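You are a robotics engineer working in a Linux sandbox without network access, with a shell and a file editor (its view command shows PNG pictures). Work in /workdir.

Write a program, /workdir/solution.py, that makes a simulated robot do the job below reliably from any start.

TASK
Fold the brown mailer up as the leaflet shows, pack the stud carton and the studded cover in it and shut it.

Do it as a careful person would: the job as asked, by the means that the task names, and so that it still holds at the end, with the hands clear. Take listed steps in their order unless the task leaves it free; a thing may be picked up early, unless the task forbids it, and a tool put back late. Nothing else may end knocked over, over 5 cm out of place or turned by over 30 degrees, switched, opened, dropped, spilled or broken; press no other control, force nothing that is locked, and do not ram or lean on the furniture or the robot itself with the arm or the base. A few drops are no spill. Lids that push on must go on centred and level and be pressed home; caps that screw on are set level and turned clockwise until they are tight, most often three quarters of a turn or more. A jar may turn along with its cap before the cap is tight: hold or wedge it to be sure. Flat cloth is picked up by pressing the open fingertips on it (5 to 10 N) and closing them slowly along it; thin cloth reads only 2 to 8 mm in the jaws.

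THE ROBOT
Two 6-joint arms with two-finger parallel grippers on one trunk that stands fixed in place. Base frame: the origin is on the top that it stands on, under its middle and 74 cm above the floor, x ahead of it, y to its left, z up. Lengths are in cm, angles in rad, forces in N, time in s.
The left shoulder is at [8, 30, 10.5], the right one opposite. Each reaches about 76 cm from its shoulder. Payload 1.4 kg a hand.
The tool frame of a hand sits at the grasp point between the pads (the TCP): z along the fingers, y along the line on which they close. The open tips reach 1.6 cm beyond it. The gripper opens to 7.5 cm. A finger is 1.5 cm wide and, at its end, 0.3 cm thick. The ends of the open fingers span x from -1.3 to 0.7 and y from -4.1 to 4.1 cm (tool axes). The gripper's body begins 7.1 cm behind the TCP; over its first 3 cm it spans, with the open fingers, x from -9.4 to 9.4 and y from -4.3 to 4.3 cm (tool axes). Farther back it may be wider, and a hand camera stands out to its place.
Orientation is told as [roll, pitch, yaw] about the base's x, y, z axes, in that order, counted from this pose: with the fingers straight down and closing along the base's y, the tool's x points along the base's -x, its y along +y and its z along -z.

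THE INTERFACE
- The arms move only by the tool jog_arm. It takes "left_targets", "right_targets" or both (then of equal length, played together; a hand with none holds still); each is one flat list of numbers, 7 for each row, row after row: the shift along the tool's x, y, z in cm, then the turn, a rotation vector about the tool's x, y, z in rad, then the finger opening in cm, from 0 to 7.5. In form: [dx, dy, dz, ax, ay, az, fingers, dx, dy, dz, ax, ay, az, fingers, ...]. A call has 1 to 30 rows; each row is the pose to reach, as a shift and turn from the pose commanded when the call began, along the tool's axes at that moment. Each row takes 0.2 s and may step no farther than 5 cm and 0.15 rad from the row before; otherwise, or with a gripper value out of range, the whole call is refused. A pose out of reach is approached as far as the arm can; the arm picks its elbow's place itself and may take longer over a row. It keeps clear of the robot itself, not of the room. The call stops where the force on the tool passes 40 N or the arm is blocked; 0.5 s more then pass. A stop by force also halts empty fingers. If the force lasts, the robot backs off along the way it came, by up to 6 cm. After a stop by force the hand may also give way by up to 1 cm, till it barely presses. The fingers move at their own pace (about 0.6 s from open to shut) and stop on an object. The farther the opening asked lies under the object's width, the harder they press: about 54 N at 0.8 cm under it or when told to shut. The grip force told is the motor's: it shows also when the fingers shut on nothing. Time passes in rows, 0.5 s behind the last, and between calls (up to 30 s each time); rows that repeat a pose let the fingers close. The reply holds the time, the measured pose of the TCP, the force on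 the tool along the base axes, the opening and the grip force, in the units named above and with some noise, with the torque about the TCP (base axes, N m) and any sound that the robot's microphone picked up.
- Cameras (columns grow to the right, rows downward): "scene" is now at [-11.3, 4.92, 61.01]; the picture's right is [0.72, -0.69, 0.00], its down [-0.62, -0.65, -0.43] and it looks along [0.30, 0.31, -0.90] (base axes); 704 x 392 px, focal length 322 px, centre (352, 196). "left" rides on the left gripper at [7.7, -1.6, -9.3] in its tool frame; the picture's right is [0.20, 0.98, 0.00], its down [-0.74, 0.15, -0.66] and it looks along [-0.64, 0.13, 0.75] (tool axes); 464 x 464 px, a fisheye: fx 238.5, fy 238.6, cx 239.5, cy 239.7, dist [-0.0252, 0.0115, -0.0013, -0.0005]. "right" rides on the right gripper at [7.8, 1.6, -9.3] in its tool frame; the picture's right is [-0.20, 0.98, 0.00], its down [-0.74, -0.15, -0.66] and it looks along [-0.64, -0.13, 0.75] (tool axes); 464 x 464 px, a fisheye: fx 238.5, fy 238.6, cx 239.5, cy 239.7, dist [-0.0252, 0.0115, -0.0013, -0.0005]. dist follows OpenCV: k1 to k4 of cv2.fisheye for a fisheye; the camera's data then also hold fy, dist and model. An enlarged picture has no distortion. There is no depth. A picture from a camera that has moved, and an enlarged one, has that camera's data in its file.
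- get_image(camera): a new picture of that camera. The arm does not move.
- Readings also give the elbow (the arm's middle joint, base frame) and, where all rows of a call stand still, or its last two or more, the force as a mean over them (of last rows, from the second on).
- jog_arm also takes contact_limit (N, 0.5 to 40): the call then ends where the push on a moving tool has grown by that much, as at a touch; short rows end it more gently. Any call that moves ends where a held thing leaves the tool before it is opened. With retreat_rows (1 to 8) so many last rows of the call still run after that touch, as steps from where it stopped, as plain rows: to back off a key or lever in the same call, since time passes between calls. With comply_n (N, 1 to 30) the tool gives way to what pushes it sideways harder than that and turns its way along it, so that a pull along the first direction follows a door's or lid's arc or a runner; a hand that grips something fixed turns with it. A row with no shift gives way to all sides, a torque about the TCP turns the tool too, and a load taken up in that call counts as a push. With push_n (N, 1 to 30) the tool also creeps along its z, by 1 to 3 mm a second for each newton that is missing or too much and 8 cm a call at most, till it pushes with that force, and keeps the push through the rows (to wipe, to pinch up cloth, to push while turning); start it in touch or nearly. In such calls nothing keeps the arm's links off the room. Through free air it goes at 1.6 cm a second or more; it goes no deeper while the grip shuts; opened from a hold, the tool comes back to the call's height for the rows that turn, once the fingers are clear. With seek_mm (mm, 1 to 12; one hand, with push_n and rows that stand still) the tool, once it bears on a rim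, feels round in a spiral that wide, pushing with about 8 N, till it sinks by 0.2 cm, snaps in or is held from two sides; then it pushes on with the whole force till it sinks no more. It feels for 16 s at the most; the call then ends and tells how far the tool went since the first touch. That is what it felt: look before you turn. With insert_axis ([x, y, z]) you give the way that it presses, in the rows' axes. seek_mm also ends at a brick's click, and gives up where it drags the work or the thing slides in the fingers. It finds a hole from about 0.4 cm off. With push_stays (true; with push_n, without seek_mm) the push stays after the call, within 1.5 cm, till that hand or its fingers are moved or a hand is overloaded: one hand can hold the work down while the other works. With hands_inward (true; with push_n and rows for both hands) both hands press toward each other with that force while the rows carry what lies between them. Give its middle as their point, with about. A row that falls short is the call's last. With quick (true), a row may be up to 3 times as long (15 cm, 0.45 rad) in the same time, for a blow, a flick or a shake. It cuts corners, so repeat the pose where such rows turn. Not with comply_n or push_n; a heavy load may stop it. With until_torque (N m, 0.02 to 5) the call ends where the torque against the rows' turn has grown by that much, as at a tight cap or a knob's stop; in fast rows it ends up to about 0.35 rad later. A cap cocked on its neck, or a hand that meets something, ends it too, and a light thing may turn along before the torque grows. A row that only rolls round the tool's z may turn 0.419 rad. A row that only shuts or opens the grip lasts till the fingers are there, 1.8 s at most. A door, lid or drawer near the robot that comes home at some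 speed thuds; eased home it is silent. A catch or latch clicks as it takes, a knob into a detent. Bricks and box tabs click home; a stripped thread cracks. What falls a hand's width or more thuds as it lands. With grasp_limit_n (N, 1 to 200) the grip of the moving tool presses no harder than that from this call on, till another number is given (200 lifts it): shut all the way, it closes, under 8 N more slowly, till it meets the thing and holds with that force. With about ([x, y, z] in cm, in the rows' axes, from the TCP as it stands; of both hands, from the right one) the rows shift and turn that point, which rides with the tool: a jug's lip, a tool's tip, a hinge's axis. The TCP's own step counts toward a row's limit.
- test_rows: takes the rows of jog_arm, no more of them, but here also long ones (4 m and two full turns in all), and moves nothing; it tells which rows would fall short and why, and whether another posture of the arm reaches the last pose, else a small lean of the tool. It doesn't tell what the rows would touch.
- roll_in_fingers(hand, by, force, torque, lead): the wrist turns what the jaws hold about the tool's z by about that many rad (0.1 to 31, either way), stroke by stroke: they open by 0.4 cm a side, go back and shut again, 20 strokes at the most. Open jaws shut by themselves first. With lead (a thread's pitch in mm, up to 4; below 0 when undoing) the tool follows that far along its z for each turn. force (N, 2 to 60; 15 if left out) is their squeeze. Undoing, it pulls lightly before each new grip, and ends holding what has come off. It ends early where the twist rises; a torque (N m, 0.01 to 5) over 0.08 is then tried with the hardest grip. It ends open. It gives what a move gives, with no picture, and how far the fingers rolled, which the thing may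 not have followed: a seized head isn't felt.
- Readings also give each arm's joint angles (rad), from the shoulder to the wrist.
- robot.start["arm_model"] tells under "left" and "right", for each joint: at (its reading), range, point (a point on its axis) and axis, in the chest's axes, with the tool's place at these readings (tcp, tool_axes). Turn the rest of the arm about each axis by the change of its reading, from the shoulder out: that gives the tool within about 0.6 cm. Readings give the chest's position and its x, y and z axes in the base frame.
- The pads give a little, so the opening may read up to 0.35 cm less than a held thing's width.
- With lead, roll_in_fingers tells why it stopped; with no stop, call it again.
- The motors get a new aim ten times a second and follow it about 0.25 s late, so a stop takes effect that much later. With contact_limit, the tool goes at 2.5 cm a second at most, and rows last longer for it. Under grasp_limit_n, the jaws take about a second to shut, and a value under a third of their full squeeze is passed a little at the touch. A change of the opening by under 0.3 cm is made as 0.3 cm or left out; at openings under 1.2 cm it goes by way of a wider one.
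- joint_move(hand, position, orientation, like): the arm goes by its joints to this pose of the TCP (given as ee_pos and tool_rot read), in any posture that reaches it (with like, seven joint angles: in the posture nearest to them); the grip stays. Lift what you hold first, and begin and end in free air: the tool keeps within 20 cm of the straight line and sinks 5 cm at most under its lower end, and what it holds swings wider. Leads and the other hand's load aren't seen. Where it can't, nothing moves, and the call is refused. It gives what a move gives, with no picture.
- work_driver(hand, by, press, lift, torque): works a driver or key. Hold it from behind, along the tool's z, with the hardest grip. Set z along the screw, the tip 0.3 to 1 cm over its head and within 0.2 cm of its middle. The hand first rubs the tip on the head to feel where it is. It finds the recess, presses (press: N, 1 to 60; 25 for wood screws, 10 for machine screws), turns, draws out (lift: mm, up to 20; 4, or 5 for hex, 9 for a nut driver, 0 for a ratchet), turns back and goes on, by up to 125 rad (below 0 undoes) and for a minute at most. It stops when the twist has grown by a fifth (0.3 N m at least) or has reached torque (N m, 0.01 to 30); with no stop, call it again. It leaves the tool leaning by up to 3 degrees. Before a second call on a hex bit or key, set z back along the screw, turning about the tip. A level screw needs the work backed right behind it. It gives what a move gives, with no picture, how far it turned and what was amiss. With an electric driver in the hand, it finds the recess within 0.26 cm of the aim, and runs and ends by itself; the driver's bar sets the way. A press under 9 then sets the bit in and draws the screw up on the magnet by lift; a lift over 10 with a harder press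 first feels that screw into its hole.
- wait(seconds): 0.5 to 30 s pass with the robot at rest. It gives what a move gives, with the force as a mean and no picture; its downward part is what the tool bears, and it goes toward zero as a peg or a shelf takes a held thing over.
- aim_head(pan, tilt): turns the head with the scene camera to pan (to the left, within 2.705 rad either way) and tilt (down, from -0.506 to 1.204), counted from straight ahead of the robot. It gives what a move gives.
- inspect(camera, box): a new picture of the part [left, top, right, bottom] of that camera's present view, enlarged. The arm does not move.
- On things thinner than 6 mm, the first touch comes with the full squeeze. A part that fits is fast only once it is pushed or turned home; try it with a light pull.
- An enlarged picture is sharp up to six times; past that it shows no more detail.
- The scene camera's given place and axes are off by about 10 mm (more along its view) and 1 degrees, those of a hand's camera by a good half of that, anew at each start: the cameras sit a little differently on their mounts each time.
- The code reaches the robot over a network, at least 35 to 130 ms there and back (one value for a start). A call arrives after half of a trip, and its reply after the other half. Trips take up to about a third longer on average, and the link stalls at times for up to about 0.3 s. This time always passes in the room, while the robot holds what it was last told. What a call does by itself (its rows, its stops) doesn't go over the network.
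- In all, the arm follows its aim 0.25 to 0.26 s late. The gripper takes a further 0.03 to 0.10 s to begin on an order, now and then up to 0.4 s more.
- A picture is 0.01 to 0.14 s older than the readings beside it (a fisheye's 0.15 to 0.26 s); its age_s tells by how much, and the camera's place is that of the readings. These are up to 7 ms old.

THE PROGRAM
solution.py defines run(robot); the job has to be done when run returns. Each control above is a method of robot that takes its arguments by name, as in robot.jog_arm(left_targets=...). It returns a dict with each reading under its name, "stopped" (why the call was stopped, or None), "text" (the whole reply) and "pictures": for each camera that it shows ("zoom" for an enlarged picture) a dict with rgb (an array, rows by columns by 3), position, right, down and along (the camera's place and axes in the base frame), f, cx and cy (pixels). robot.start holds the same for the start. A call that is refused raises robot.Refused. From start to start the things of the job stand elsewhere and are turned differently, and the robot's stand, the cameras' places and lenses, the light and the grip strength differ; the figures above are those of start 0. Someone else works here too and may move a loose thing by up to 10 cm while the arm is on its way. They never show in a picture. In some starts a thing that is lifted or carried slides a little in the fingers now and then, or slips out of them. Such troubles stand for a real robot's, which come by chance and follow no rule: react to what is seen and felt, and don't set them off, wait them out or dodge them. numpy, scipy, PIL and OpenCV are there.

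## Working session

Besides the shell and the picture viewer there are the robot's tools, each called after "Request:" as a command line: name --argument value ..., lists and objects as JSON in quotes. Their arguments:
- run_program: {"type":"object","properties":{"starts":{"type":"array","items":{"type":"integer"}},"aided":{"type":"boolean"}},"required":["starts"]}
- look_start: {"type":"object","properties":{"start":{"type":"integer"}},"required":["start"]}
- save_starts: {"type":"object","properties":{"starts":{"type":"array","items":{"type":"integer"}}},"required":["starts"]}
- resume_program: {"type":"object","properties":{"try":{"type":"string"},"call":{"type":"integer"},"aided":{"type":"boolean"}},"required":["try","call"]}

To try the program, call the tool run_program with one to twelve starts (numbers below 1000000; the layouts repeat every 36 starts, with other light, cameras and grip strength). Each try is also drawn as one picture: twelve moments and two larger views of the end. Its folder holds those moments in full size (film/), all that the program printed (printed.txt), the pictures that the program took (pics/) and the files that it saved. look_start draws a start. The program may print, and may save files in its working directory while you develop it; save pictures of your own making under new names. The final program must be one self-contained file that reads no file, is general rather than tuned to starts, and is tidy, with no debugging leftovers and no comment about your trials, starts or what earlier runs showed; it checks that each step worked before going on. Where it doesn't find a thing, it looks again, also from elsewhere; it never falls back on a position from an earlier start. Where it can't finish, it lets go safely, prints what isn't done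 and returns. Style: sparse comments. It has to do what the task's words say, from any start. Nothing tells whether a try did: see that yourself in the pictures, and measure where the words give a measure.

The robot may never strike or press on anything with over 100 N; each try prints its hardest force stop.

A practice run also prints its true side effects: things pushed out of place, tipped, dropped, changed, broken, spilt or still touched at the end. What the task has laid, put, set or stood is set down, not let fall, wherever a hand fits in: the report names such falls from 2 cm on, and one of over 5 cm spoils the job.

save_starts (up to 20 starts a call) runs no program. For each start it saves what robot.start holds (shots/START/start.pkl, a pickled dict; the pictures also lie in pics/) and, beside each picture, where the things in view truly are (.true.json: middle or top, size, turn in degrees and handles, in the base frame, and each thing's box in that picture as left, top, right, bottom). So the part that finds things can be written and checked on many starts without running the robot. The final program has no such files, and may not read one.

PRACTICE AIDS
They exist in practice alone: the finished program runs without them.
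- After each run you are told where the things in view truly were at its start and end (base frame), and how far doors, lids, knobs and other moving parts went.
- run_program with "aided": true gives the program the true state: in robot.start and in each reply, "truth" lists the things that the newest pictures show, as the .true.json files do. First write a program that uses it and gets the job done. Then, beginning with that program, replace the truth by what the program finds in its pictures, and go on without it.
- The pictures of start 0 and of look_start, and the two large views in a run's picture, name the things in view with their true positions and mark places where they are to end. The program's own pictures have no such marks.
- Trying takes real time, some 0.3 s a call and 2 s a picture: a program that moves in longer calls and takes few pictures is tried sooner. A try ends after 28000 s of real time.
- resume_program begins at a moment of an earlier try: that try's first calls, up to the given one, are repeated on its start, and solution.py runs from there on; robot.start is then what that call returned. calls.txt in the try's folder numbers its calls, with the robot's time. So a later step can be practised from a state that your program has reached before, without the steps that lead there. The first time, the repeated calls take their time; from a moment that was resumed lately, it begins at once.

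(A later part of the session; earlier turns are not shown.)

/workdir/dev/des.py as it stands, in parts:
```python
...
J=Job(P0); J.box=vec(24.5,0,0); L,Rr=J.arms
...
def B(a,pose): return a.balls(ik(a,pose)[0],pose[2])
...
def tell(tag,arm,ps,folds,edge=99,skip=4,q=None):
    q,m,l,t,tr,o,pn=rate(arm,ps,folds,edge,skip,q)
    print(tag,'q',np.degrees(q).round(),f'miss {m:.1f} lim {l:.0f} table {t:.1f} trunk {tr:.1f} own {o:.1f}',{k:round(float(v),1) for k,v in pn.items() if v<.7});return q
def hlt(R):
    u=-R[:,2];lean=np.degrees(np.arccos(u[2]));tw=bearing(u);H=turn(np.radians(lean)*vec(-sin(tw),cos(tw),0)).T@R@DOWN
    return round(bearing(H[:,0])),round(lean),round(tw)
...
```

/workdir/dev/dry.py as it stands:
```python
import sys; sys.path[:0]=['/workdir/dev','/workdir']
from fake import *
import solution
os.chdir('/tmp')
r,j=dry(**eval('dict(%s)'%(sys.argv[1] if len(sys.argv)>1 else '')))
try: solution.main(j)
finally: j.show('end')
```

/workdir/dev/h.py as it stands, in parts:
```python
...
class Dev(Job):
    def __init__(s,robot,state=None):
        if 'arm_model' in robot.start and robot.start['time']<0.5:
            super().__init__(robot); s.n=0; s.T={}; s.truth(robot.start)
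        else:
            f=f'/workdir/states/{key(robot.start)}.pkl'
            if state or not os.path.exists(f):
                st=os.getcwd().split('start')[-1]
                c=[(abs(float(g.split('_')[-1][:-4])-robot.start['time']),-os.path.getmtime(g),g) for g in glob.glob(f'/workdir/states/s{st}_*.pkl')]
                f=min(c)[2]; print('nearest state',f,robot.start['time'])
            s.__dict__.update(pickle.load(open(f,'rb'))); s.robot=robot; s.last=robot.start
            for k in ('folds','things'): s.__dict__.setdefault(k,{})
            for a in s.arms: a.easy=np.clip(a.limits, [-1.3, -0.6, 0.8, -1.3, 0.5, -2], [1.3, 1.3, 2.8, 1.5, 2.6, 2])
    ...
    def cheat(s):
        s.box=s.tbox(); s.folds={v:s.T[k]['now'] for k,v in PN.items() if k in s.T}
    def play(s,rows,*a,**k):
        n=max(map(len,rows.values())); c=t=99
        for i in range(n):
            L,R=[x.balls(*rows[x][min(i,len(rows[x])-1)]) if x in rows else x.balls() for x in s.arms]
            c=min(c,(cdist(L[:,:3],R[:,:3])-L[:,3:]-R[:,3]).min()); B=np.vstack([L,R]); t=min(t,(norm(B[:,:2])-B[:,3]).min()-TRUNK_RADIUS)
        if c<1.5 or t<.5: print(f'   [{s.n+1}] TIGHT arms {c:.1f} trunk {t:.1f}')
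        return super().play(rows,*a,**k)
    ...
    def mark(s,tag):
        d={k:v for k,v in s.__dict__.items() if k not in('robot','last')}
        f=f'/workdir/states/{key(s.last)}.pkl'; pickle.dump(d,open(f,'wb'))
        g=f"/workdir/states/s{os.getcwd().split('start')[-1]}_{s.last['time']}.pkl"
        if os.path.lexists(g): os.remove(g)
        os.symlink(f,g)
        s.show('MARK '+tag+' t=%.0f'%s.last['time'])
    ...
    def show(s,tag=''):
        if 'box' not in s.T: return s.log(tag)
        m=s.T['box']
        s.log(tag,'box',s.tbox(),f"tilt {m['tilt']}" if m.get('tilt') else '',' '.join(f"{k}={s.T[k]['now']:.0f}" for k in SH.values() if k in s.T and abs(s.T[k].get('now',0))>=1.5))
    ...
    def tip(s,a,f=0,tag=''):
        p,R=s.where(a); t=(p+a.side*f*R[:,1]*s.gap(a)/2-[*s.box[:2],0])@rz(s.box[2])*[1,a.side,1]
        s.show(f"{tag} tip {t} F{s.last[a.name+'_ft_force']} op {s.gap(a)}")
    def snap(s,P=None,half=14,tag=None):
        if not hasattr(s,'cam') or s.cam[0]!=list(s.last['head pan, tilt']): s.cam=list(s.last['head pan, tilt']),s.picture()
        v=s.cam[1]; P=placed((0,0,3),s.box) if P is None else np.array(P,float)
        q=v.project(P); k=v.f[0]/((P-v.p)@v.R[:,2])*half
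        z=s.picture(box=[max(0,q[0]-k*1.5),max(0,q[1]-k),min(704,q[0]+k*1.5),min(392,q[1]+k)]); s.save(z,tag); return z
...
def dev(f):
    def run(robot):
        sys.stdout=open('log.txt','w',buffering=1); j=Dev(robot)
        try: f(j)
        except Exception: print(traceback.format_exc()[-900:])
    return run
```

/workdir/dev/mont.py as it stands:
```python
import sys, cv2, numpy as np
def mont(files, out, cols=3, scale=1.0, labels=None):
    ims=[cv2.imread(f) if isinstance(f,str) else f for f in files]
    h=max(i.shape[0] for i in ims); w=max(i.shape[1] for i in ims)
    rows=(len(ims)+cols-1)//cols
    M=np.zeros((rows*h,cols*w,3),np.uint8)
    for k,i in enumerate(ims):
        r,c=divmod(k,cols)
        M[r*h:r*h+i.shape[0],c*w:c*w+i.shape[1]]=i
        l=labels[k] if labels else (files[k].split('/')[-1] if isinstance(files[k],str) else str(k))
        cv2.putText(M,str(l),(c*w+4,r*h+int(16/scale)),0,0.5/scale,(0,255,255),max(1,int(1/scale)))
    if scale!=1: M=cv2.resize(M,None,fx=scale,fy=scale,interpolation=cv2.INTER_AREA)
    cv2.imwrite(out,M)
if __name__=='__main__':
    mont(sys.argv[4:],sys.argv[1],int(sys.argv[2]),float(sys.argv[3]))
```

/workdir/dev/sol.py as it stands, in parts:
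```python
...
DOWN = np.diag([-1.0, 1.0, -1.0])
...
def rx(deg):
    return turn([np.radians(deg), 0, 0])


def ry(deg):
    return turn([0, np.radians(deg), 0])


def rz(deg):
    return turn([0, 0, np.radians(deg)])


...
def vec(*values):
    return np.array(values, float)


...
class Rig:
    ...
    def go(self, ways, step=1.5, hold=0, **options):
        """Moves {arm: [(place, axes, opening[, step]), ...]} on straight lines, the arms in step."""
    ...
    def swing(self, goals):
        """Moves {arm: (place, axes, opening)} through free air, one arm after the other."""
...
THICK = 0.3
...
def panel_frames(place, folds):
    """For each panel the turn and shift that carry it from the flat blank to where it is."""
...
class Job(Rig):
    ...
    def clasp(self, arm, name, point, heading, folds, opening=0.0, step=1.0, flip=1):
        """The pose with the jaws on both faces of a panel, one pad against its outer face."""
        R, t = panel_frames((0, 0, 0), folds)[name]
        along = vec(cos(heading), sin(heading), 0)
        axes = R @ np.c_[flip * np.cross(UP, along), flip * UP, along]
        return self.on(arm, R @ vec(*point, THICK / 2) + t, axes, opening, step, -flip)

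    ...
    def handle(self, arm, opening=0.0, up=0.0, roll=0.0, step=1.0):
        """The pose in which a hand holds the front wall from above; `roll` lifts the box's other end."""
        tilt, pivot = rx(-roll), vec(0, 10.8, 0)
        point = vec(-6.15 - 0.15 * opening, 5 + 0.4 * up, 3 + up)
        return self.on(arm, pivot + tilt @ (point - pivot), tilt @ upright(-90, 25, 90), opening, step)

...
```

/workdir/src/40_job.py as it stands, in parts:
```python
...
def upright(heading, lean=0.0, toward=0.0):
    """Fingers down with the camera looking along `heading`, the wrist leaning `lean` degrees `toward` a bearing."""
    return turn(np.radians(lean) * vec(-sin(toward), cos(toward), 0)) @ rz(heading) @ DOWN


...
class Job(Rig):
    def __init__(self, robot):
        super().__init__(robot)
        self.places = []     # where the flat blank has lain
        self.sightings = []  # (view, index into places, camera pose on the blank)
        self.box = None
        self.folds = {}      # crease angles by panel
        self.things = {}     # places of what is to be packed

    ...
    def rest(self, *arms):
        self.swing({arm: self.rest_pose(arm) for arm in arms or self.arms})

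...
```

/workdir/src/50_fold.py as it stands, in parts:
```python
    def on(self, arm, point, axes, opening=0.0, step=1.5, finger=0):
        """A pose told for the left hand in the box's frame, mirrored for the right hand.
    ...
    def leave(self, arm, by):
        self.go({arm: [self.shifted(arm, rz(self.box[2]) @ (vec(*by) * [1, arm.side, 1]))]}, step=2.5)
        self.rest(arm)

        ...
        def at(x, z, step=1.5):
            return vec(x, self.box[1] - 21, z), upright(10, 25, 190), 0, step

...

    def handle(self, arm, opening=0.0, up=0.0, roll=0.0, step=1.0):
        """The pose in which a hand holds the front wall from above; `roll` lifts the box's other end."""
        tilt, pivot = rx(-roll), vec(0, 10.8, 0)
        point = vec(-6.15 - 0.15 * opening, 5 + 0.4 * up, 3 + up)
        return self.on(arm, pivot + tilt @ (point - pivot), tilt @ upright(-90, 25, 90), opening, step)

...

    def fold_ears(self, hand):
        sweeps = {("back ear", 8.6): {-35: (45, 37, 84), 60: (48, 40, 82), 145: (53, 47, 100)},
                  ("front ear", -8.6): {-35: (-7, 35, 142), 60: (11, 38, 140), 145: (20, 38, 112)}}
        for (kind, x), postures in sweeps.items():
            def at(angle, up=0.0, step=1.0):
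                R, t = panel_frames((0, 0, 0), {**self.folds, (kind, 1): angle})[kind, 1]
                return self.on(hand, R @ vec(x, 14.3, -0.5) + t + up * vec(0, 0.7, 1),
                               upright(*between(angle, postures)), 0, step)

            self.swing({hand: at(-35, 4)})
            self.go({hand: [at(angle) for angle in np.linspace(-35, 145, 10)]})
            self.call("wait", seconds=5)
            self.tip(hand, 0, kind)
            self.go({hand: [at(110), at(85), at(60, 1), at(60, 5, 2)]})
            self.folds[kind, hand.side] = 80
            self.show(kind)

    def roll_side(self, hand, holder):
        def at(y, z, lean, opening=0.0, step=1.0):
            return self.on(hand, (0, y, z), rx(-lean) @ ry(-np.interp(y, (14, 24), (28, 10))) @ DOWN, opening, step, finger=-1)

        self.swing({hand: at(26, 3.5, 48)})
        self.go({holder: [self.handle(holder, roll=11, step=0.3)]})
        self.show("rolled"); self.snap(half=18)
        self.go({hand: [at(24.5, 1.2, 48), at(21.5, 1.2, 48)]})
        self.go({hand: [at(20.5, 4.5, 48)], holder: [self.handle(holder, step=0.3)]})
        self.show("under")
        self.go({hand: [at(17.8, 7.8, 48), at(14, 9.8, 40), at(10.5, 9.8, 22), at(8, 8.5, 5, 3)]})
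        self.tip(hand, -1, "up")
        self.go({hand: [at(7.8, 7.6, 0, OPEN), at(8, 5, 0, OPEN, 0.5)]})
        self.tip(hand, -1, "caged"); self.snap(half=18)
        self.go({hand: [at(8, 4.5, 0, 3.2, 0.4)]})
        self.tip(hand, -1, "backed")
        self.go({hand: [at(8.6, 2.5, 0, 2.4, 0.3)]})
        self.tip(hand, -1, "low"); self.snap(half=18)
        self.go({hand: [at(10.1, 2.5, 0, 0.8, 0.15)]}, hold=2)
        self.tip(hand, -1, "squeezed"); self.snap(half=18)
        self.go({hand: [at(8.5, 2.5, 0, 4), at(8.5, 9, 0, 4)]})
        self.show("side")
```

View /workdir/viz/a.png

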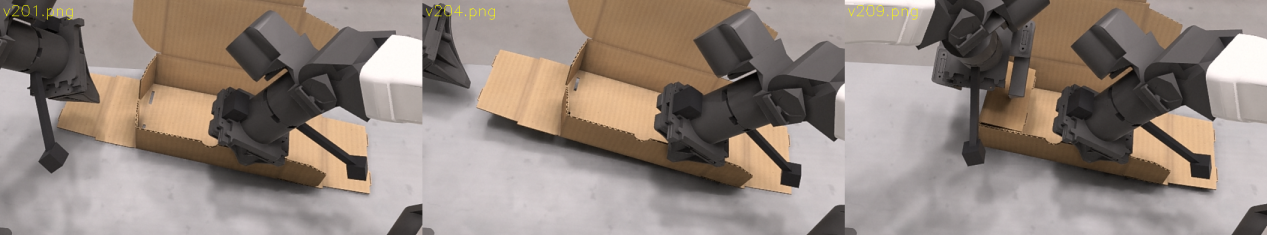

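```bash
cd /workdir; cat > /tmp/a.py <<'E'
import sys; sys.path.insert(0,'/workdir/dev')
from des import *
def near(A,C):
    D=cdist(A[:,:3],C[:,:3])-A[:,3:]-C[:,3]; i,k=np.unravel_index(D.argmin(),D.shape); return f'{D.min():.1f} {i} {k} of {len(A)} {A[i]} {C[k]}'
fo={'front':90,'back':90}
J.box=vec(27,-7,-8)
H=B(Rr,J.handle(Rr))
for y,z,op in((7.8,7.6,7.5),(8,5,7.5),(8,4.5,3.2),(8.1,4.2,3.1),(8.6,2.5,2.4)):
    print(near(B(L,J.on(L,(0,y,z),ry(-28)@DOWN,op,1,-1)),H))
print(near(B(L,J.on(L,(0,8,8.5),rx(-5)@ry(-28)@DOWN,3,1,-1)),H))
ear=('back ear',1)
for box in ((27,-7,-8),(29,-7,-8),(29,-10,-15),(29,-10,0),(29,-14,0),(29,-4,-20),(30,0,-25)):
  J.box=vec(*box);print(box)
  for b in (90,70,50):
    ps=J.clasp(Rr,ear,(7.8,14.5),-145,{'back':90,ear:b},0,1,-1); tell(f' ear {b} {hlt(ps[1])}',Rr,ps,{**fo,('back ear',-1):b,('front ear',-1):80}); H=B(Rr,ps)
    print('   ',near(B(L,J.on(L,(0,8.6,2.5),ry(-28)@DOWN,2.4,1,-1)),H))
E
time python3 /tmp/a.py
```

```text
3.3 13 19 of 62 [25.39 -0.51 14.43  1.8 ] [22.31 -6.21 14.    1.4 ]
3.8 13 19 of 62 [25.42 -0.31 11.83  1.8 ] [22.31 -6.21 14.    1.4 ]
3.6 20 19 of 62 [24.39  0.14 13.36  1.7 ] [22.31 -6.21 14.    1.4 ]
3.7 20 19 of 62 [24.39  0.19 13.06  1.7 ] [22.31 -6.21 14.    1.4 ]
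4.3 20 19 of 62 [24.41  0.34 11.36  1.7 ] [22.31 -6.21 14.    1.4 ]
4.2 13 19 of 62 [25.5   0.29 15.44  1.8 ] [22.31 -6.21 14.    1.4 ]
(27, -7, -8)
 ear 90 (-8, 35, 172) q [ 41. -19. 144.  30. 116.  44.] miss 0.0 lim 29 table 4.0 trunk 13.1 own 10.9 {'lid': -0.3, ('front ear', -1): 0.1, ('back ear', -1): -0.4, ('wing', -1): -0.7}
    9.2 61 56 of 62 [27.98 -2.92 23.56  3.7 ] [ 21.9  -18.07  19.75   3.9 ]
 ear 70 (12, 35, -168) q [ 32. -27. 150.  23. 101.  17.] miss 0.0 lim 23 table 4.0 trunk 17.7 own 5.4 {'lid': -0.1, ('front ear', -1): 0.2, ('back ear', -1): -0.4, ('wing', -1): -1.2}
    10.6 61 26 of 62 [27.98 -2.92 23.56  3.7 ] [ 28.43 -15.97  14.34   1.7 ]
 ear 50 (32, 35, -148) q [ 20. -28. 151.  22.  83. -10.] miss 0.0 lim 23 table 4.0 trunk 21.5 own 3.3 {'lid': 0.1, ('back ear', -1): -0.4, ('wing', -1): -1.4}
    11.6 61 26 of 62 [27.98 -2.92 23.56  3.7 ] [ 27.84 -17.2   14.34   1.7 ]
(29, -7, -8)
 ear 90 (-8, 35, 172) q [ 38. -15. 142.  27. 114.  40.] miss 0.0 lim 32 table 4.0 trunk 14.6 own 11.9 {'lid': -0.3, ('front ear', -1): 0.1, ('back ear', -1): -0.4, ('wing', -1): -0.7}
    9.6 61 56 of 62 [30.26 -2.66 23.69  3.7 ] [ 23.78 -18.05  19.71   3.9 ]
 ear 70 (12, 35, -168) q [ 29. -22. 148.  20. 100.  14.] miss 0.0 lim 26 table 4.0 trunk 18.8 own 6.8 {'lid': -0.1, ('front ear', -1): 0.2, ('back ear', -1): -0.4, ('wing', -1): -1.2}
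    10.9 61 26 of 62 [30.26 -2.66 23.69  3.7 ] [ 30.43 -15.97  14.34   1.7 ]
 ear 50 (32, 35, -148) q [ 18. -22. 148.  20.  82. -11.] miss 0.0 lim 26 table 4.0 trunk 21.5 own 5.2 {'lid': 0.1, ('back ear', -1): -0.4, ('wing', -1): -1.4}
    11.9 61 26 of 62 [30.26 -2.66 23.69  3.7 ] [ 29.84 -17.2   14.34   1.7 ]
(29, -10, -15)
 ear 90 (-15, 35, 165) q [ 35. -20. 146.  31. 116.  44.] miss 0.0 lim 28 table 4.0 trunk 15.0 own 10.3 {'lid': -0.3, ('front ear', -1): 0.1, ('back ear', -1): -0.4, ('wing', -1): -0.7}
    10.3 61 56 of 62 [31.39 -5.34 23.93  3.7 ] [ 22.6  -20.37  19.76   3.9 ]
 ear 70 (5, 35, -175) q [ 25. -29. 151.  24. 101.  17.] miss 0.0 lim 22 table 4.0 trunk 19.0 own 4.8 {'lid': -0.1, ('front ear', -1): 0.2, ('back ear', -1): -0.4, ('wing', -1): -1.2}
    11.5 61 26 of 62 [31.39 -5.34 23.93  3.7 ] [ 29.33 -19.08  14.34   1.7 ]
 ear 50 (25, 35, -155) q [ 13. -30. 152.  24.  83. -10.] miss 0.0 lim 22 table 4.0 trunk 21.9 own 2.6 {'lid': 0.1, ('back ear', -1): -0.4, ('wing', -1): -1.4}
    12.5 61 26 of 62 [31.39 -5.34 23.93  3.7 ] [ 28.6  -20.23  14.34   1.7 ]
(29, -10, 0)
 ear 90 (0, 35, -180) q [ 27. -19. 145.  21. 105.  23.] miss 0.0 lim 28 table 4.0 trunk 18.7 own 8.9 {'front': 0.4, 'lid': -0.3, ('front ear', -1): 0.1, ('back ear', -1): -0.4, ('wing', -1): -0.7}
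    7.9 61 56 of 62 [28.4  -6.78 23.02  3.7 ] [ 24.75 -21.4   19.52   3.9 ]
 ear 70 (20, 35, -160) q [ 17. -21. 148.  19.  88.  -2.] miss 0.0 lim 26 table 4.0 trunk 21.3 own 5.8 {'lid': -0.1, ('front ear', -1): 0.2, ('back ear', -1): -0.4, ('wing', -1): -1.2}
    9.7 61 26 of 62 [28.4  -6.78 23.02  3.7 ] [ 31.67 -18.68  14.34   1.7 ]
 ear 50 (40, 35, -140) q [  7. -17. 144.  22.  72. -28.] miss 0.0 lim 29 table 4.0 trunk 20.3 own 7.4 {'lid': 0.1, ('back ear', -1): -0.4, ('wing', -1): -1.4}
    10.7 61 26 of 62 [28.4  -6.78 23.02  3.7 ] [ 31.25 -19.98  14.34   1.7 ]
(29, -14, 0)
 ear 90 (0, 35, -180) q [ 17. -23. 148.  21.  99.  14.] miss 0.0 lim 25 table 4.0 trunk 21.5 own 6.4 {'front': -0.5, 'lid': -0.3, ('front ear', -1): -0.3, ('back ear', -1): -0.4, ('wing', -1): -0.7}
    7.3 61 56 of 62 [ 28.06 -11.03  22.84   3.7 ] [ 24.52 -25.09  19.45   3.9 ]
 ear 70 (20, 35, -160) q [  6. -23. 149.  21.  82. -12.] miss 0.0 lim 25 table 4.0 trunk 20.5 own 4.8 {'front': 0.1, 'lid': -0.1, ('front ear', -1): 0.2, ('back ear', -1): -0.4, ('wing', -1): -1.2}
    9.5 61 26 of 62 [ 28.06 -11.03  22.84   3.7 ] [ 31.67 -22.68  14.34   1.7 ]
 ear 50 (40, 35, -140) q [ -4. -17. 143.  26.  67. -38.] miss 0.0 lim 30 table 4.0 trunk 19.2 own 8.1 {'lid': 0.1, ('back ear', -1): -0.4, ('wing', -1): -1.4}
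    10.4 61 26 of 62 [ 28.06 -11.03  22.84   3.7 ] [ 31.26 -23.98  14.34   1.7 ]
(29, -4, -20)
 ear 90 (-20, 35, 160) q [ 50.  -8. 135.  39. 123.  66.] miss 0.0 lim 39 table 4.0 trunk 10.2 own 14.8 {'lid': -0.3, ('front ear', -1): 0.1, ('back ear', -1): -0.4, ('wing', -1): -0.7}
    11.1 26 26 of 62 [34.05  1.5  14.78  1.7 ] [ 29.68 -12.35  14.34   1.7 ]
 ear 70 (0, 35, -180) q [ 44. -19. 145.  27. 114.  39.] miss 0.0 lim 29 table 4.0 trunk 12.6 own 10.3 {'lid': -0.1, ('front ear', -1): 0.2, ('back ear', -1): -0.4, ('wing', -1): -1.2}
    12.2 26 26 of 62 [34.05  1.5  14.78  1.7 ] [ 28.54 -13.07  14.34   1.7 ]
 ear 50 (20, 35, -160) q [ 35. -26. 150.  22.  98.  12.] miss 0.0 lim 24 table 4.0 trunk 17.8 own 5.3 {'lid': 0.1, ('back ear', -1): -0.4, ('wing', -1): -1.4}
    13.5 26 26 of 62 [34.05  1.5  14.78  1.7 ] [ 27.71 -14.15  14.34   1.7 ]
(30, 0, -25)
 ear 90 (-25, 35, 155) q [ 56.   3. 125.  46. 124.  78.] miss 0.0 lim 38 table 4.0 trunk 9.1 own 18.1 {'lid': -0.3, ('front ear', -1): 0.1, ('back ear', -1): -0.4, ('wing', -1): -0.7}
    11.1 26 26 of 62 [35.52  5.04 14.78  1.7 ] [29.96 -8.37 14.34  1.7 ]
 ear 70 (-5, 35, 175) q [ 53.  -8. 136.  31. 119.  52.] miss 0.0 lim 37 table 4.0 trunk 9.3 own 15.4 {'lid': -0.1, ('front ear', -1): 0.2, ('back ear', -1): -0.4, ('wing', -1): -1.2}
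    12.2 26 26 of 62 [35.52  5.04 14.78  1.7 ] [28.75 -9.   14.34  1.7 ]
 ear 50 (15, 35, -165) q [ 46. -17. 144.  22. 107.  26.] miss 0.0 lim 29 table 4.0 trunk 13.3 own 9.6 {'lid': 0.1, ('back ear', -1): -0.4, ('wing', -1): -1.4}
    13.5 26 26 of 62 [35.52  5.04 14.78  1.7 ] [ 27.83 -10.    14.34   1.7 ]
real	0m0.702s
user	0m0.722s
sys	0m0.070s
```

```bash
cd /workdir; python3 - <<'E'
s=open('src/50_fold.py').read()
a=s.index("    def handle(self"); b=s.index("    def fold_ears")
s=s[:a]+'''    def holding(self, arm, opening=0.0, by=(0, 0, 0), roll=0.0, step=1.0):
        """The pose of a hand that holds the box, shifted `by`; `roll` lifts the box's other end."""
        (point, axes), tilt, pivot = self.grips[arm], rx(-roll), vec(0, 10.8, 0)
        return self.on(arm, pivot + tilt @ (point + by - pivot), tilt @ axes, opening, step)

    def carry(self, arm, goal):
        way = []
        for self.box in np.linspace(self.box, goal, 4)[1:]:
            way.append(self.holding(arm))
        self.go({arm: way})

    def let_go(self, arm):
        self.go({arm: [self.holding(arm, 4), self.holding(arm, 4, (-1, 1, 6.5), step=2)]})
        self.rest(arm)

    def hold_front(self, arm):
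        self.grips[arm] = vec(-6.15, 5, 3), upright(-90, 25, 90)
        self.swing({arm: self.holding(arm, 5, (-0.7, 2.4, 6))})
        self.go({arm: [self.holding(arm, 5, (-0.7, 0, 0.5)), self.holding(arm, 0, (0, 0, 0.5), step=0.4)]}, hold=2)
        self.folds["front"] = 90
        self.tip(arm, 0, "held")

    def hold_back(self, arm):
        """Pulls the sagging back wall upright by its ear and holds the box there."""
        def grip(angle):
            R, t = panel_frames((0, 0, 0), {"back": angle, ("back ear", 1): 90})["back ear", 1]
            return R @ vec(8.2, 14.9, THICK / 2) + t, upright(0, angle - 51, 180)

        self.grips[arm] = grip(self.folds["back"])
        self.swing({arm: self.holding(arm, 5, (-1.5, 0.7, 5.5))})
        self.go({arm: [self.holding(arm, 5, (0, 0.7, 0)), self.holding(arm, step=0.4)]}, hold=2)
        self.tip(arm, 0, "ear held")
        self.grips[arm] = grip(95)
        self.go({arm: [self.holding(arm, step=0.4)]})
        self.folds["back"] = 90
        self.tip(arm, 0, "upright")

'''+s[b:]
s=s.replace("self.handle(holder","self.holding(holder")
s=s.replace('''        self.go({hand: [at(8.5, 2.5, 0, 4), at(8.5, 9, 0, 4)]})
        self.show("side")
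''','''        self.grips[hand] = vec(0, 10.5, 2.5), upright(0, 28, 180)
''')
open('src/50_fold.py','w').write(s)
s=open('src/40_job.py').read()
s=s.replace("        self.things = {} ","        self.grips = {}      # where each hand holds the box\n        self.things = {} ")
open('src/40_job.py','w').write(s)
s=open('dev/h.py').read()
s=s.replace("('folds','things')","('folds','things','grips')").replace("c<1.5 or","c<5 or")
open('dev/h.py','w').write(s)
E
cat > solution.py <<'E'
import sys; sys.path.insert(0,'/workdir/dev')
from h import *
def main(j):
    L,R=j.arms
    if j.n<5: j.hold_front(R)
    j.grips[R]=vec(-6.15, 5, 3), upright(-90, 25, 90)
    j.rest(L); j.carry(R,vec(27,7,8)); j.let_go(R); j.show('free'); j.cheat()
    j.hold_front(L); j.carry(L,vec(27,7,8)); j.fold_ears(R); j.rest(R); j.let_go(L); j.mark('ears'); j.cheat(); j.snap(half=18)
    j.hold_back(L)
    j.roll_side(R,L); j.mark('side'); j.let_go(R); j.show('let go'); j.snap(half=18)
run=dev(main)
E
python3 dev/dry.py "box=(27,-7,-8),edge=38,angles={'FW':81,'BW':76,'lFE':80,'lBE':77}" 2>&1 | cut -c1-220 | sed "s/.\.f[01]'*\/FW:[0-9.]* *//g" | grep -v "hits *$"
```

```text
[2] t=8.6 held tip [-6.06  4.82  3.59] F[0, 0, 0] op 0.27 box [27.1 -6.8 -7.8] tilt 1 FW=89 BW=73 lFE=80 lBE=77
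[5] t=18.3 free box [26.7  7.1  8.6]  FW=81 BW=73 lFE=80 lBE=77
[7] t=25.9 held tip [-6.    4.76  3.63] F[0, 0, 0] op 0.21 box [26.9  6.9  8.3] tilt 1 FW=89 BW=73 lFE=80 lBE=77
[11] t=40.2 back ear tip [3.93 7.77 3.14] F[0, 0, 0] op -0.0 box [27.2  7.1  8.5]  FW=90 BW=66 lFE=80 lBE=77 rBE=131
        hits r.f1/rBE:1.9 r.f0/rBE:3.1 r.wm/rIW:0.2
[12] t=42.9 back ear box [27.1  6.9  7.6]  FW=90 BW=73 lFE=80 lBE=77 rBE=77
        hits r.f0/rBE:1.8 
[15] t=56.7 front ear tip [-3.18  7.66  2.72] F[0, 0, 0] op -0.0 box [26.8  6.9  7.4]  FW=90 BW=73 lFE=80 rFE=140 lBE=77 rBE=77
        hits r.f0/rFE:4.2
[16] t=59.4 front ear box [27.   6.8  7.7]  FW=90 BW=73 lFE=80 rFE=82 lBE=77 rBE=77
        hits r.f0/rFE:1.8 
[19] t=68.3 ears box [27.1  6.8  7.7]  FW=81 BW=73 lFE=80 rFE=82 lBE=77 rBE=77
[21] t=74.3 ear held tip [ 2.63 10.36  3.41] F[0, 0, 0] op 0.26 box [27.6  6.6  8.9]  FW=81 BW=74 lFE=80 rFE=82 lBE=89 rBE=77
        hits l.f0/lBE:10.9 l.f1/lBE:10.0
[22] t=76.8 upright tip [ 2.13 10.32  2.49] F[0, 0, 0] op 0.25 box [28.   6.3 12. ]  FW=82 BW=86 lFE=77 rFE=82 lBE=86 rBE=77
        hits l.f0/lBE:13.0 l.f1/lBE:12.8 l.f0'/lFE:7.7
[24] t=81.2 rolled box [29.5  6.1 20.4] tilt 11 FW=81 BW=86 lFE=76 rFE=82 lBE=77 rBE=77 lOW=11
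        hits l.f0'/lFE:2.4 l.f0/lBE:11.8 l.f1/lBE:12.2 l.f1'/lFE:0.5
[26] t=84.8 under box [31.2  5.5 28.3] tilt 1 FW=81 BW=86 lFE=69 rFE=82 lBE=70 rBE=77
        hits l.f0/lBE:12.9 l.f1/lBE:12.0 l.f1'/lFE:2.6
[27] t=88.7 up tip [-0.01  8.    8.5 ] F[0, 0, 0] op 3.0 box [31.6  5.6 29.3] tilt 1 FW=81 BW=87 lFE=66 rFE=82 lBE=69 rBE=77
        hits l.f1'/lFE:2.9 l.f0/lBE:14.1 l.f1/lBE:10.9
[28] t=91.0 caged tip [0.05 8.01 5.  ] F[0, 0, 0] op 7.5 box [31.7  5.6 29.6] tilt 1 FW=78 BW=87 lFE=66 rFE=82 lBE=69 rBE=77
        hits l.f1'/lFE:2.8 l.f0/lBE:12.6 l.f1/lBE:11.8 
[29] t=92.7 backed tip [1.33 8.49 5.51] F[0, 0, 0] op 3.35 box [31.9  6.2 32.4] tilt 1 FW=84 BW=90 lFE=62 rFE=82 lBE=66 rBE=77
        hits l.f0/lBE:13.3 l.f1/lBE:11.1 l.f1'/lFE:1.3 
[30] t=94.6 low tip [2.37 8.01 5.87] F[0, 0, 0] op 2.68 box [31.9  6.4 33.7]  FW=92 BW=92 lFE=62 rFE=82 lBE=65 rBE=77 lWG=-6
        hits l.f1'/lFE:1.2 l.f0/lBE:13.7 l.f1/lBE:5.9 l.f0''/lWG:0.1 l.f0'''/lWG:0.1
[31] t=96.7 squeezed tip [2.54 8.64 6.43] F[0, 0, 0] op 0.86 box [32.2  6.4 33.8]  FW=92 BW=92 lFE=63 rFE=82 lBE=65 rBE=77 lWG=-5
        hits l.f0/lBE:13.7 l.f1/lBE:5.9 l.f1'/lFE:1.3 l.f0''/lWG:0.1 l.f0'''/lWG:0.1
[31] t=96.7 side box [32.2  6.4 33.8]  FW=92 BW=92 lFE=63 rFE=82 lBE=65 rBE=77 lWG=-5
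[33] t=101.7 let go box [31.8  5.6 31.2] tilt 1 FW=81 BW=88 lFE=66 rFE=82 lBE=67 rBE=77
        hits l.f1'/lFE:3.2 l.f0/lBE:13.8 l.f1/lBE:12.1 l.f0''/lWG:0.2 l.f0'''/lWG:0.2 l.f1''/lFE:2.3
[33] t=101.7 end box [31.8  5.6 31.2] tilt 1 FW=81 BW=88 lFE=66 rFE=82 lBE=67 rBE=77
```

```bash
cd /workdir; python3 - <<'E'
import cv2,sys
sys.path.insert(0,'dev')
from mont import mont
a=cv2.imread('shots/13/pics/000_left.png'); b=cv2.imread('runs/042_start13/v172.png')[0:200,60:300]; c=cv2.imread('runs/043_start13/v209.png')[0:290,60:350]
mont([a,cv2.resize(b,(556,464),interpolation=cv2.INTER_CUBIC),cv2.resize(c,(464,464),interpolation=cv2.INTER_CUBIC)],'viz/a.png',3,1)
im=cv2.imread('viz/a.png'); cv2.imwrite('viz/a.png',((im/255.)**.6*255).astype('uint8'))
E
```

```text
(no output)
```

View /workdir/viz/a.png

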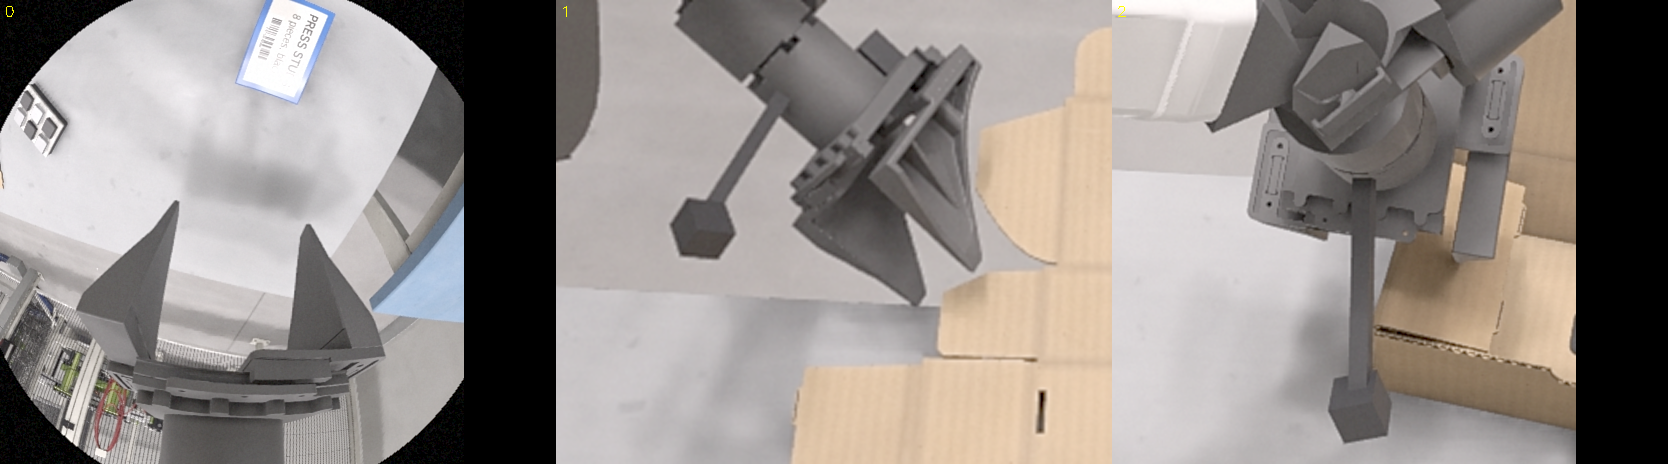

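```bash
cd /workdir; python3 - <<'E'
s=open('src/50_fold.py').read()
a=s.index("    def hold_back"); b=s.index("    def fold_ears")
s=s[:a]+'''    def prop_back(self, arm):
        """Pushes the sagging back wall upright, so that its ears stay below the side walls' tops."""
        def at(x, y, z, step=1.5):
            return self.on(arm, (x, y, z), rz(-8) @ upright(0, 55, 90), 0, step)

        self.swing({arm: at(13, 18, 11)})
        self.go({arm: [at(13, 8.5, 10), at(8, 8.5, 10), at(6, 8.5, 10, 0.4)]})
        self.folds["back"] = 90
        self.tip(arm, 0, "propped")

'''+s[b:]
a=s.index("        self.go({hand: [at(7.8, 7.6"); b=s.index("        self.go({hand: [at(8.6, 2.5")
s=s[:a]+'''        self.go({hand: [at(7.8, 7.8, 0, 6.5), at(7.8, 7.1, 14, 6.5, 0.5), at(7.8, 7, 18, 3.6, 0.5)]})
        self.tip(hand, -1, "caged"); self.snap(half=18)
        if first:
            self.let_go(holder)
            self.show("free")
            self.prop_back(holder)
            self.snap(half=18)
        self.go({hand: [at(8, 4.5, 0, 3.2, 0.4)]})
        self.tip(hand, -1, "backed")
'''+s[b:]
s=s.replace("def roll_side(self, hand, holder)","def roll_side(self, hand, holder, first)").replace("vec(-6.15, 5, 3), upright(-90, 25, 90)","vec(-6.15, 6.5, 3), upright(-90, 25, 90)")
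s=s.replace("(14, 24), (28, 10)","(14, 24), (33, 10)").replace("upright(0, 28, 180)","upright(0, 33, 180)")
open('src/50_fold.py','w').write(s)
E
cat > solution.py <<'E'
import sys; sys.path.insert(0,'/workdir/dev')
from h import *
def main(j):
    L,R=j.arms; j.cheat()
    j.hold_front(L); j.carry(L,vec(27,7,8)); j.fold_ears(R); j.rest(R); j.carry(L,vec(27,-7,-8)); j.let_go(L); j.show('free'); j.cheat()
    j.hold_front(R); j.carry(R,vec(27,-7,-8)); j.fold_ears(L); j.mark('ears'); j.snap(half=18)
    j.roll_side(L,R,True); j.mark('side'); j.leave(R,(5,10,2)); j.let_go(L); j.show('let go'); j.snap(half=18)
run=dev(main)
E
python3 dev/dry.py "box=(24.2,-6,-14),edge=38,angles={'FW':81,'BW':76}" 2>&1 | cut -c1-220 | sed "s/.\.f[01]'*\/FW:[0-9.]* *//g" | grep -v "hits *$"
```

```text
[2] t=8.4 held tip [-6.07  6.53  3.55] F[0, 0, 0] op 0.23 box [ 24.2  -6.  -14.1]  FW=90 BW=73
[6] t=24.5 back ear tip [4.03 7.78 3.16] F[0, 0, 0] op -0.0 box [27.2  7.3  9.5]  FW=90 BW=67 rBE=128
        hits r.f1/rBE:1.5 r.f0/rBE:2.0
[7] t=27.2 back ear box [27.1  7.1  8.8]  FW=90 BW=73 rBE=74
        hits r.f0/rBE:1.0 
[10] t=41.0 front ear tip [-3.2   7.68  2.69] F[0, 0, 0] op -0.0 box [26.7  7.   8.4]  FW=90 BW=73 rFE=140 rBE=74
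        hits r.f1/rFE:0.1 r.f0/rFE:3.8
[11] t=43.7 front ear box [27.1  7.   8.8]  FW=90 BW=73 rFE=82 rBE=74
        hits r.f0/rFE:1.1 
[15] t=56.3 free box [26.6 -7.8 -8.6]  FW=81 BW=73 rFE=82 rBE=74
[17] t=63.7 held tip [-5.98  6.26  3.64] F[0, 0, 0] op 0.26 box [26.8 -7.6 -8.3] tilt 1 FW=89 BW=73 rFE=82 rBE=74
[21] t=78.0 back ear tip [3.9  7.73 3.16] F[0, 0, 0] op -0.0 box [27.2 -6.9 -7.9] tilt 1 FW=89 BW=64 rFE=82 lBE=135 rBE=74
        hits l.f0/lBE:0.6 l.f1/lBE:2.9
[22] t=80.7 back ear box [27.1 -6.7 -7.3] tilt 1 FW=89 BW=73 rFE=82 lBE=79 rBE=74
        hits l.f1/lBE:1.8 
[25] t=94.5 front ear tip [-3.26  7.63  2.74] F[0, 0, 0] op -0.0 box [26.7 -7.  -7. ] tilt 1 FW=90 BW=73 lFE=138 rFE=82 lBE=79 rBE=74
        hits l.f1/lFE:2.2
[26] t=97.2 front ear box [27.  -6.9 -7.2] tilt 1 FW=89 BW=73 lFE=81 rFE=82 lBE=79 rBE=74
        hits l.f1/lFE:0.9
[26] t=97.2 ears box [27.  -6.9 -7.2] tilt 1 FW=89 BW=73 lFE=81 rFE=82 lBE=79 rBE=74
[28] t=101.0 rolled box [26.9 -7.6 -7.8] tilt 9 FW=90 BW=73 lFE=81 rFE=82 lBE=79 rBE=74 rOW=9
[30] t=104.6 under box [27.  -7.4 -8.2]  FW=90 BW=73 lFE=81 rFE=82 lBE=79 rBE=74 lOW=18 lWT=13 lIW=12
        hits l.f1/lIW:1.0
[31] t=108.5 up tip [0.08 8.06 8.59] F[0, 0, 0] op 3.0 box [26.9 -7.5 -8.3] tilt 1 FW=90 BW=73 lFE=87 rFE=82 lBE=79 rBE=74 lOW=50 lWT=49 lIW=43
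        hits l.f1/lIW:0.7 l.f0/lIW:1.0
   [32] TIGHT arms 4.6 trunk 8.3
[32] t=111.0 caged tip [0.34 7.84 7.54] F[0, 0, 0] op 3.61 box [27.  -7.7 -8.6]  FW=90 BW=75 lFE=87 rFE=82 lBE=106 rBE=74 lOW=51 lWT=68 lIW=48
        hits l.f0/lIW:4.2 
[34] t=116.6 free box [26.9 -8.  -8.5]  FW=84 BW=78 lFE=79 rFE=82 lBE=90 rBE=74 lOW=42 lWT=67 lIW=51
        hits l.f0/lIW:2.3
[36] t=122.8 propped tip [ 6.08  8.5  10.02] F[0, 0, 0] op 0.0 box [26.9 -8.1 -8.6]  FW=84 BW=89 lFE=81 rFE=82 lBE=85 rBE=74 lOW=39 lWT=67 lIW=53 LID=10
        hits l.f0/lIW:1.8 r.f0''/rWG:0.1 r.f0'''/rWG:0.1 r.f0/LID:0.4 r.f1/LID:0.4
[37] t=124.9 backed tip [0.39 8.25 4.87] F[0, 0, 0] op 3.2 box [ 26.5  -8.9 -10.6]  FW=82 BW=88 lFE=86 rFE=82 lBE=85 rBE=74 lOW=22 lWT=73 lIW=60 LID=7
        hits r.f1/LID:0.9 l.f0/lIW:3.8 l.f1''/LID:0.7 l.f1''/FLAP:1.6 l.f1'''/FLAP:1.6 r.f0/LID:0.5
[38] t=126.8 low tip [0.35 8.67 2.82] F[0, 0, 0] op 2.4 box [ 26.5  -9.  -10.6]  FW=82 BW=88 lFE=86 rFE=82 lBE=86 rBE=74 lOW=8 lWT=83 lIW=77 LID=6
        hits r.f0/LID:0.2 l.f0/lIW:2.1 l.f1/lBE:1.3
[39] t=128.9 squeezed tip [0.23 9.49 2.98] F[0, 0, 0] op 0.82 box [ 26.3  -8.6 -11.2] tilt 2 FW=81 BW=87 lFE=83 rFE=82 lBE=82 rBE=74 lOW=2 lWT=76 lIW=84 LID=6
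        hits l.f1/lBE:3.1 r.f0/LID:0.7 l.f0/lIW:2.8
[39] t=128.9 side box [ 26.3  -8.6 -11.2] tilt 2 FW=81 BW=87 lFE=83 rFE=82 lBE=82 rBE=74 lOW=2 lWT=76 lIW=84 LID=6
[39] t=128.9 end box [ 26.3  -8.6 -11.2] tilt 2 FW=81 BW=87 lFE=83 rFE=82 lBE=82 rBE=74 lOW=2 lWT=76 lIW=84 LID=6
Traceback (most recent call last):
  File "/workdir/dev/dry.py", line 6, in <module>
    try: solution.main(j)
         ~~~~~~~~~~~~~^^^
  File "/workdir/solution.py", line 7, in main
    j.roll_side(L,R,True); j.mark('side'); j.leave(R,(5,10,2)); j.let_go(L); j.show('let go'); j.snap(half=18)
                                           ~~~~~~~^^^^^^^^^^^^
  File "/workdir/dev/sol.py", line 666, in leave
    self.go({arm: [self.shifted(arm, rz(self.box[2]) @ (vec(*by) * [1, arm.side, 1]))]}, step=2.5)
    ~~~~~~~^^^^^^^^^^^^^^^^^^^^^^^^^^^^^^^^^^^^^^^^^^^^^^^^^^^^^^^^^^^^^^^^^^^^^^^^^^^^^^^^^^^^^^^
  File "/workdir/dev/sol.py", line 239, in go
    rows[arm] += zip(arm.line(q, goal, count), np.linspace(opening, goal[2], count + 1)[1:])
                     ~~~~~~~~^^^^^^^^^^^^^^^^
  File "/workdir/dev/sol.py", line 169, in line
    raise Failed(f"the {self.name} arm cannot reach {np.round(goal[0], 1)}")
sol.Failed: the right arm cannot reach [ 35.3 -26.9  12. ]
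```

```bash
cd /workdir; python3 - <<'E'
s=open('src/50_fold.py').read()
a=s.index("    def roll_side")
s=s[:a]+'''    def roll_side(self, hand, holder, first):
        """One finger stands the outer wall up, the other rolls the inner wall over, and both press it home."""
        def at(y, z, lean, opening=0.0, step=1.0):
            return self.on(hand, (-0.8, y, z), rx(-lean) @ ry(-np.interp(lean, (20, 48), (33, 12))) @ DOWN, opening, step, 1)

        self.swing({hand: at(26, 3.5, 48)})
        self.go({holder: [self.holding(holder, roll=11, step=0.3)]})
        self.show("rolled"); self.snap(half=18)
        self.go({hand: [at(24.5, 1.2, 48), at(21.5, 1.2, 48)]})
        self.go({hand: [at(20.5, 4.5, 48)], holder: [self.holding(holder, step=0.3)]})
        self.show("under")
        self.go({hand: [at(20, 4.5, 50, 4), at(16.5, 4.5, 52, 6), at(11, 4.5, 52, 6)]})
        self.tip(hand, 1, "up")
        self.go({hand: [at(11, 4.5, 33, 5.7, 0.5)]})
        self.tip(hand, 1, "caged"); self.snap(half=18)
        if first:
            self.let_go(holder)
            self.show("free")
            self.prop_back(holder)
            self.snap(half=18)
        self.go({hand: [at(11, 4.5, 0, 4.5, 0.5)]})
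        self.tip(hand, 1, "backed")
        self.go({hand: [at(11, 2.5, 0, 2.4, 0.3)]})
        self.tip(hand, 1, "low"); self.snap(half=18)
        self.go({hand: [at(10.9, 2.5, 0, 0.8, 0.15)]}, hold=2)
        self.tip(hand, 1, "squeezed"); self.snap(half=18)
        self.grips[hand] = vec(-0.8, 10.5, 2.5), upright(0, 33, 180)
'''
s=s.replace("[at(13, 8.5, 10), at(8, 8.5, 10), at(6, 8.5, 10, 0.4)]","[at(12, 8.5, 8), at(8, 8.5, 8), at(6.5, 8.5, 8, 0.4)]").replace("at(13, 18, 11)","at(12, 16, 8)")
open('src/50_fold.py','w').write(s)
E
cat > solution.py <<'E'
import sys; sys.path.insert(0,'/workdir/dev')
from h import *
def main(j):
    L,R=j.arms; j.cheat()
    if j.n>5:
        j.hold_front(L); j.carry(L,vec(27,7,8)); j.fold_ears(R); j.rest(R); j.carry(L,vec(27,-7,-8)); j.let_go(L); j.show('free'); j.cheat()
    j.hold_front(R); j.carry(R,vec(27,-7,-8))
    if j.n>5: j.fold_ears(L); j.mark('ears'); j.snap(half=18)
    j.roll_side(L,R,True); j.mark('side'); j.leave(R,(4,5,0)); j.let_go(L); j.show('let go'); j.snap(half=18)
run=dev(main)
E
python3 dev/dry.py "box=(26.2,-6,-14),edge=38,angles=dict(FW=81,BW=76,lFE=80,lBE=77,rFE=80,rBE=77)" 2>&1 | cut -c1-220 | sed "s/.\.f[01]'*\/FW:[0-9.]* *//g" | grep -v "hits *$"
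```

```text
[2] t=7.8 held tip [-6.14  6.48  3.44] F[0, 0, 0] op 0.22 box [ 26.3  -5.9 -13.9]  FW=90 BW=73 lFE=80 rFE=80 lBE=77 rBE=77
[5] t=13.3 rolled box [27.  -7.  -7.8] tilt 10 FW=90 BW=73 lFE=80 rFE=80 lBE=77 rBE=77 rOW=10
[7] t=16.9 under box [27.1 -6.7 -8. ] tilt 1 FW=89 BW=73 lFE=80 rFE=80 lBE=77 rBE=77 lOW=17 lWT=16 lIW=14
        hits l.f1/lIW:1.0
[8] t=20.2 up tip [-0.88 11.12  4.37] F[0, 0, 0] op 6.01 box [27.1 -7.  -8.5]  FW=89 BW=73 lFE=90 rFE=80 lBE=91 rBE=77 lOW=89 lWT=32 lIW=27
        hits l.f1/lIW:1.1 l.f0/lOW:2.8
[9] t=22.3 caged tip [-0.72 11.06  4.59] F[0, 0, 0] op 5.71 box [27.  -7.1 -8.6]  FW=90 BW=75 lFE=90 rFE=80 lBE=90 rBE=77 lOW=88 lWT=44 lIW=39
        hits l.f0/lOW:1.6 l.f1/lIW:0.8
[11] t=27.9 free box [27.  -7.4 -8.3]  FW=82 BW=74 lFE=89 rFE=80 lBE=88 rBE=77 lOW=86 lWT=44 lIW=38
        hits l.f0/lOW:0.5 l.f1/lIW:0.5
[13] t=33.3 propped tip [6.63 8.5  8.04] F[0, 0, 0] op -0.0 box [27.  -7.5 -8.4]  FW=81 BW=90 lFE=89 rFE=80 lBE=89 rBE=77 lOW=86 lWT=43 lIW=38 lWG=-2
        hits l.f0/lOW:0.3 l.f1/lIW:0.4 r.palm/rWG:0.3 r.f0/LID:0.5 l.f1''/lWG:0.3
[14] t=36.2 backed tip [-0.65 10.84  4.74] F[0, 0, 0] op 4.51 box [26.8 -7.7 -9.3]  FW=83 BW=89 lFE=88 rFE=80 lBE=89 rBE=77 lOW=84 lWT=63 lIW=63 LID=4
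        hits r.f0/LID:0.5 l.f1''/lWG:0.5 l.f0/lOW:0.9 l.f1/lIW:0.8 l.f1''/LID:1.7 l.f1'''/LID:0.1
[15] t=38.3 low tip [-0.62 10.64  2.67] F[0, 0, 0] op 2.41 box [ 26.7  -7.5 -10.2]  FW=84 BW=88 lFE=89 rFE=80 lBE=89 rBE=77 lOW=89 lWT=82 lIW=79 LID=3
        hits r.f0/LID:0.3 l.f0/lOW:1.1 l.f1/lIW:1.0 l.f0'/lOW:0.3
   [16] TXT ['click']
[16] t=40.4 squeezed tip [-0.86 10.83  2.52] F[0, 0, 0] op 0.94 box [26.8 -7.1 -8.7]  FW=84 BW=89 lFE=90 rFE=80 lBE=90 rBE=77 lOW=90 lWT=90 lIW=90 LID=4
        hits r.f0/LID:0.8 l.f0'/lOW:2.4 l.f1/lIW:3.1 l.f0/lOW:2.1 l.f1'/lIW:2.8
[16] t=40.4 side box [26.8 -7.1 -8.7]  FW=84 BW=89 lFE=90 rFE=80 lBE=90 rBE=77 lOW=90 lWT=90 lIW=90 LID=4
[20] t=49.2 let go box [26.9 -7.  -8.5]  FW=84 BW=84 lFE=90 rFE=80 lBE=90 rBE=77 lOW=90 lWT=90 lIW=90
        hits r.f0/LID:0.3 l.f0/lOW:1.5 l.f0'/lOW:1.7 l.f1/lIW:1.9 l.f1'/lIW:2.1
[20] t=49.2 end box [26.9 -7.  -8.5]  FW=84 BW=84 lFE=90 rFE=80 lBE=90 rBE=77 lOW=90 lWT=90 lIW=90
```

```bash
cd /workdir; sed -i 's/ry(-np.interp(lean, (20, 48), (33, 12)))/ry(-np.interp(y, (11, 21), (36, 12)))/; s/upright(0, 33, 180)/upright(0, 36, 180)/' src/50_fold.py
python3 dev/dry.py "box=(26.2,-6,-14),edge=38,angles=dict(FW=81,BW=76,lFE=80,lBE=77,rFE=80,rBE=77)" 2>&1 | cut -c1-220 | sed "s/.\.f[01]'*\/FW:[0-9.]* *//g" | grep -v "hits *$" | tail -18 | grep -v "^\["
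```

```text
        hits l.f1/lIW:0.8 l.f0/lOW:3.3
        hits l.f0/lOW:2.4 l.f1/lIW:1.4 
        hits l.f0/lOW:0.6 l.f1/lIW:0.5
        hits l.f0/lOW:0.4 l.f1/lIW:0.4 r.palm/rWG:0.4 r.f0/LID:0.3
        hits r.f0/LID:0.3 l.f0/lOW:0.8 l.f1/lIW:0.7
        hits r.f0/LID:0.3 l.f0/lOW:1.0 l.f1/lIW:0.9 l.f0'/lOW:0.6
   [16] TXT ['click']
        hits r.f0/LID:0.5 l.f0'/lOW:2.0 l.f1/lIW:1.9 l.f0/lOW:1.7 l.f1'/lIW:1.5
        hits r.f0/LID:0.3 l.f0/lOW:1.5 l.f0'/lOW:1.8 l.f1/lIW:1.8 l.f1'/lIW:1.7
```

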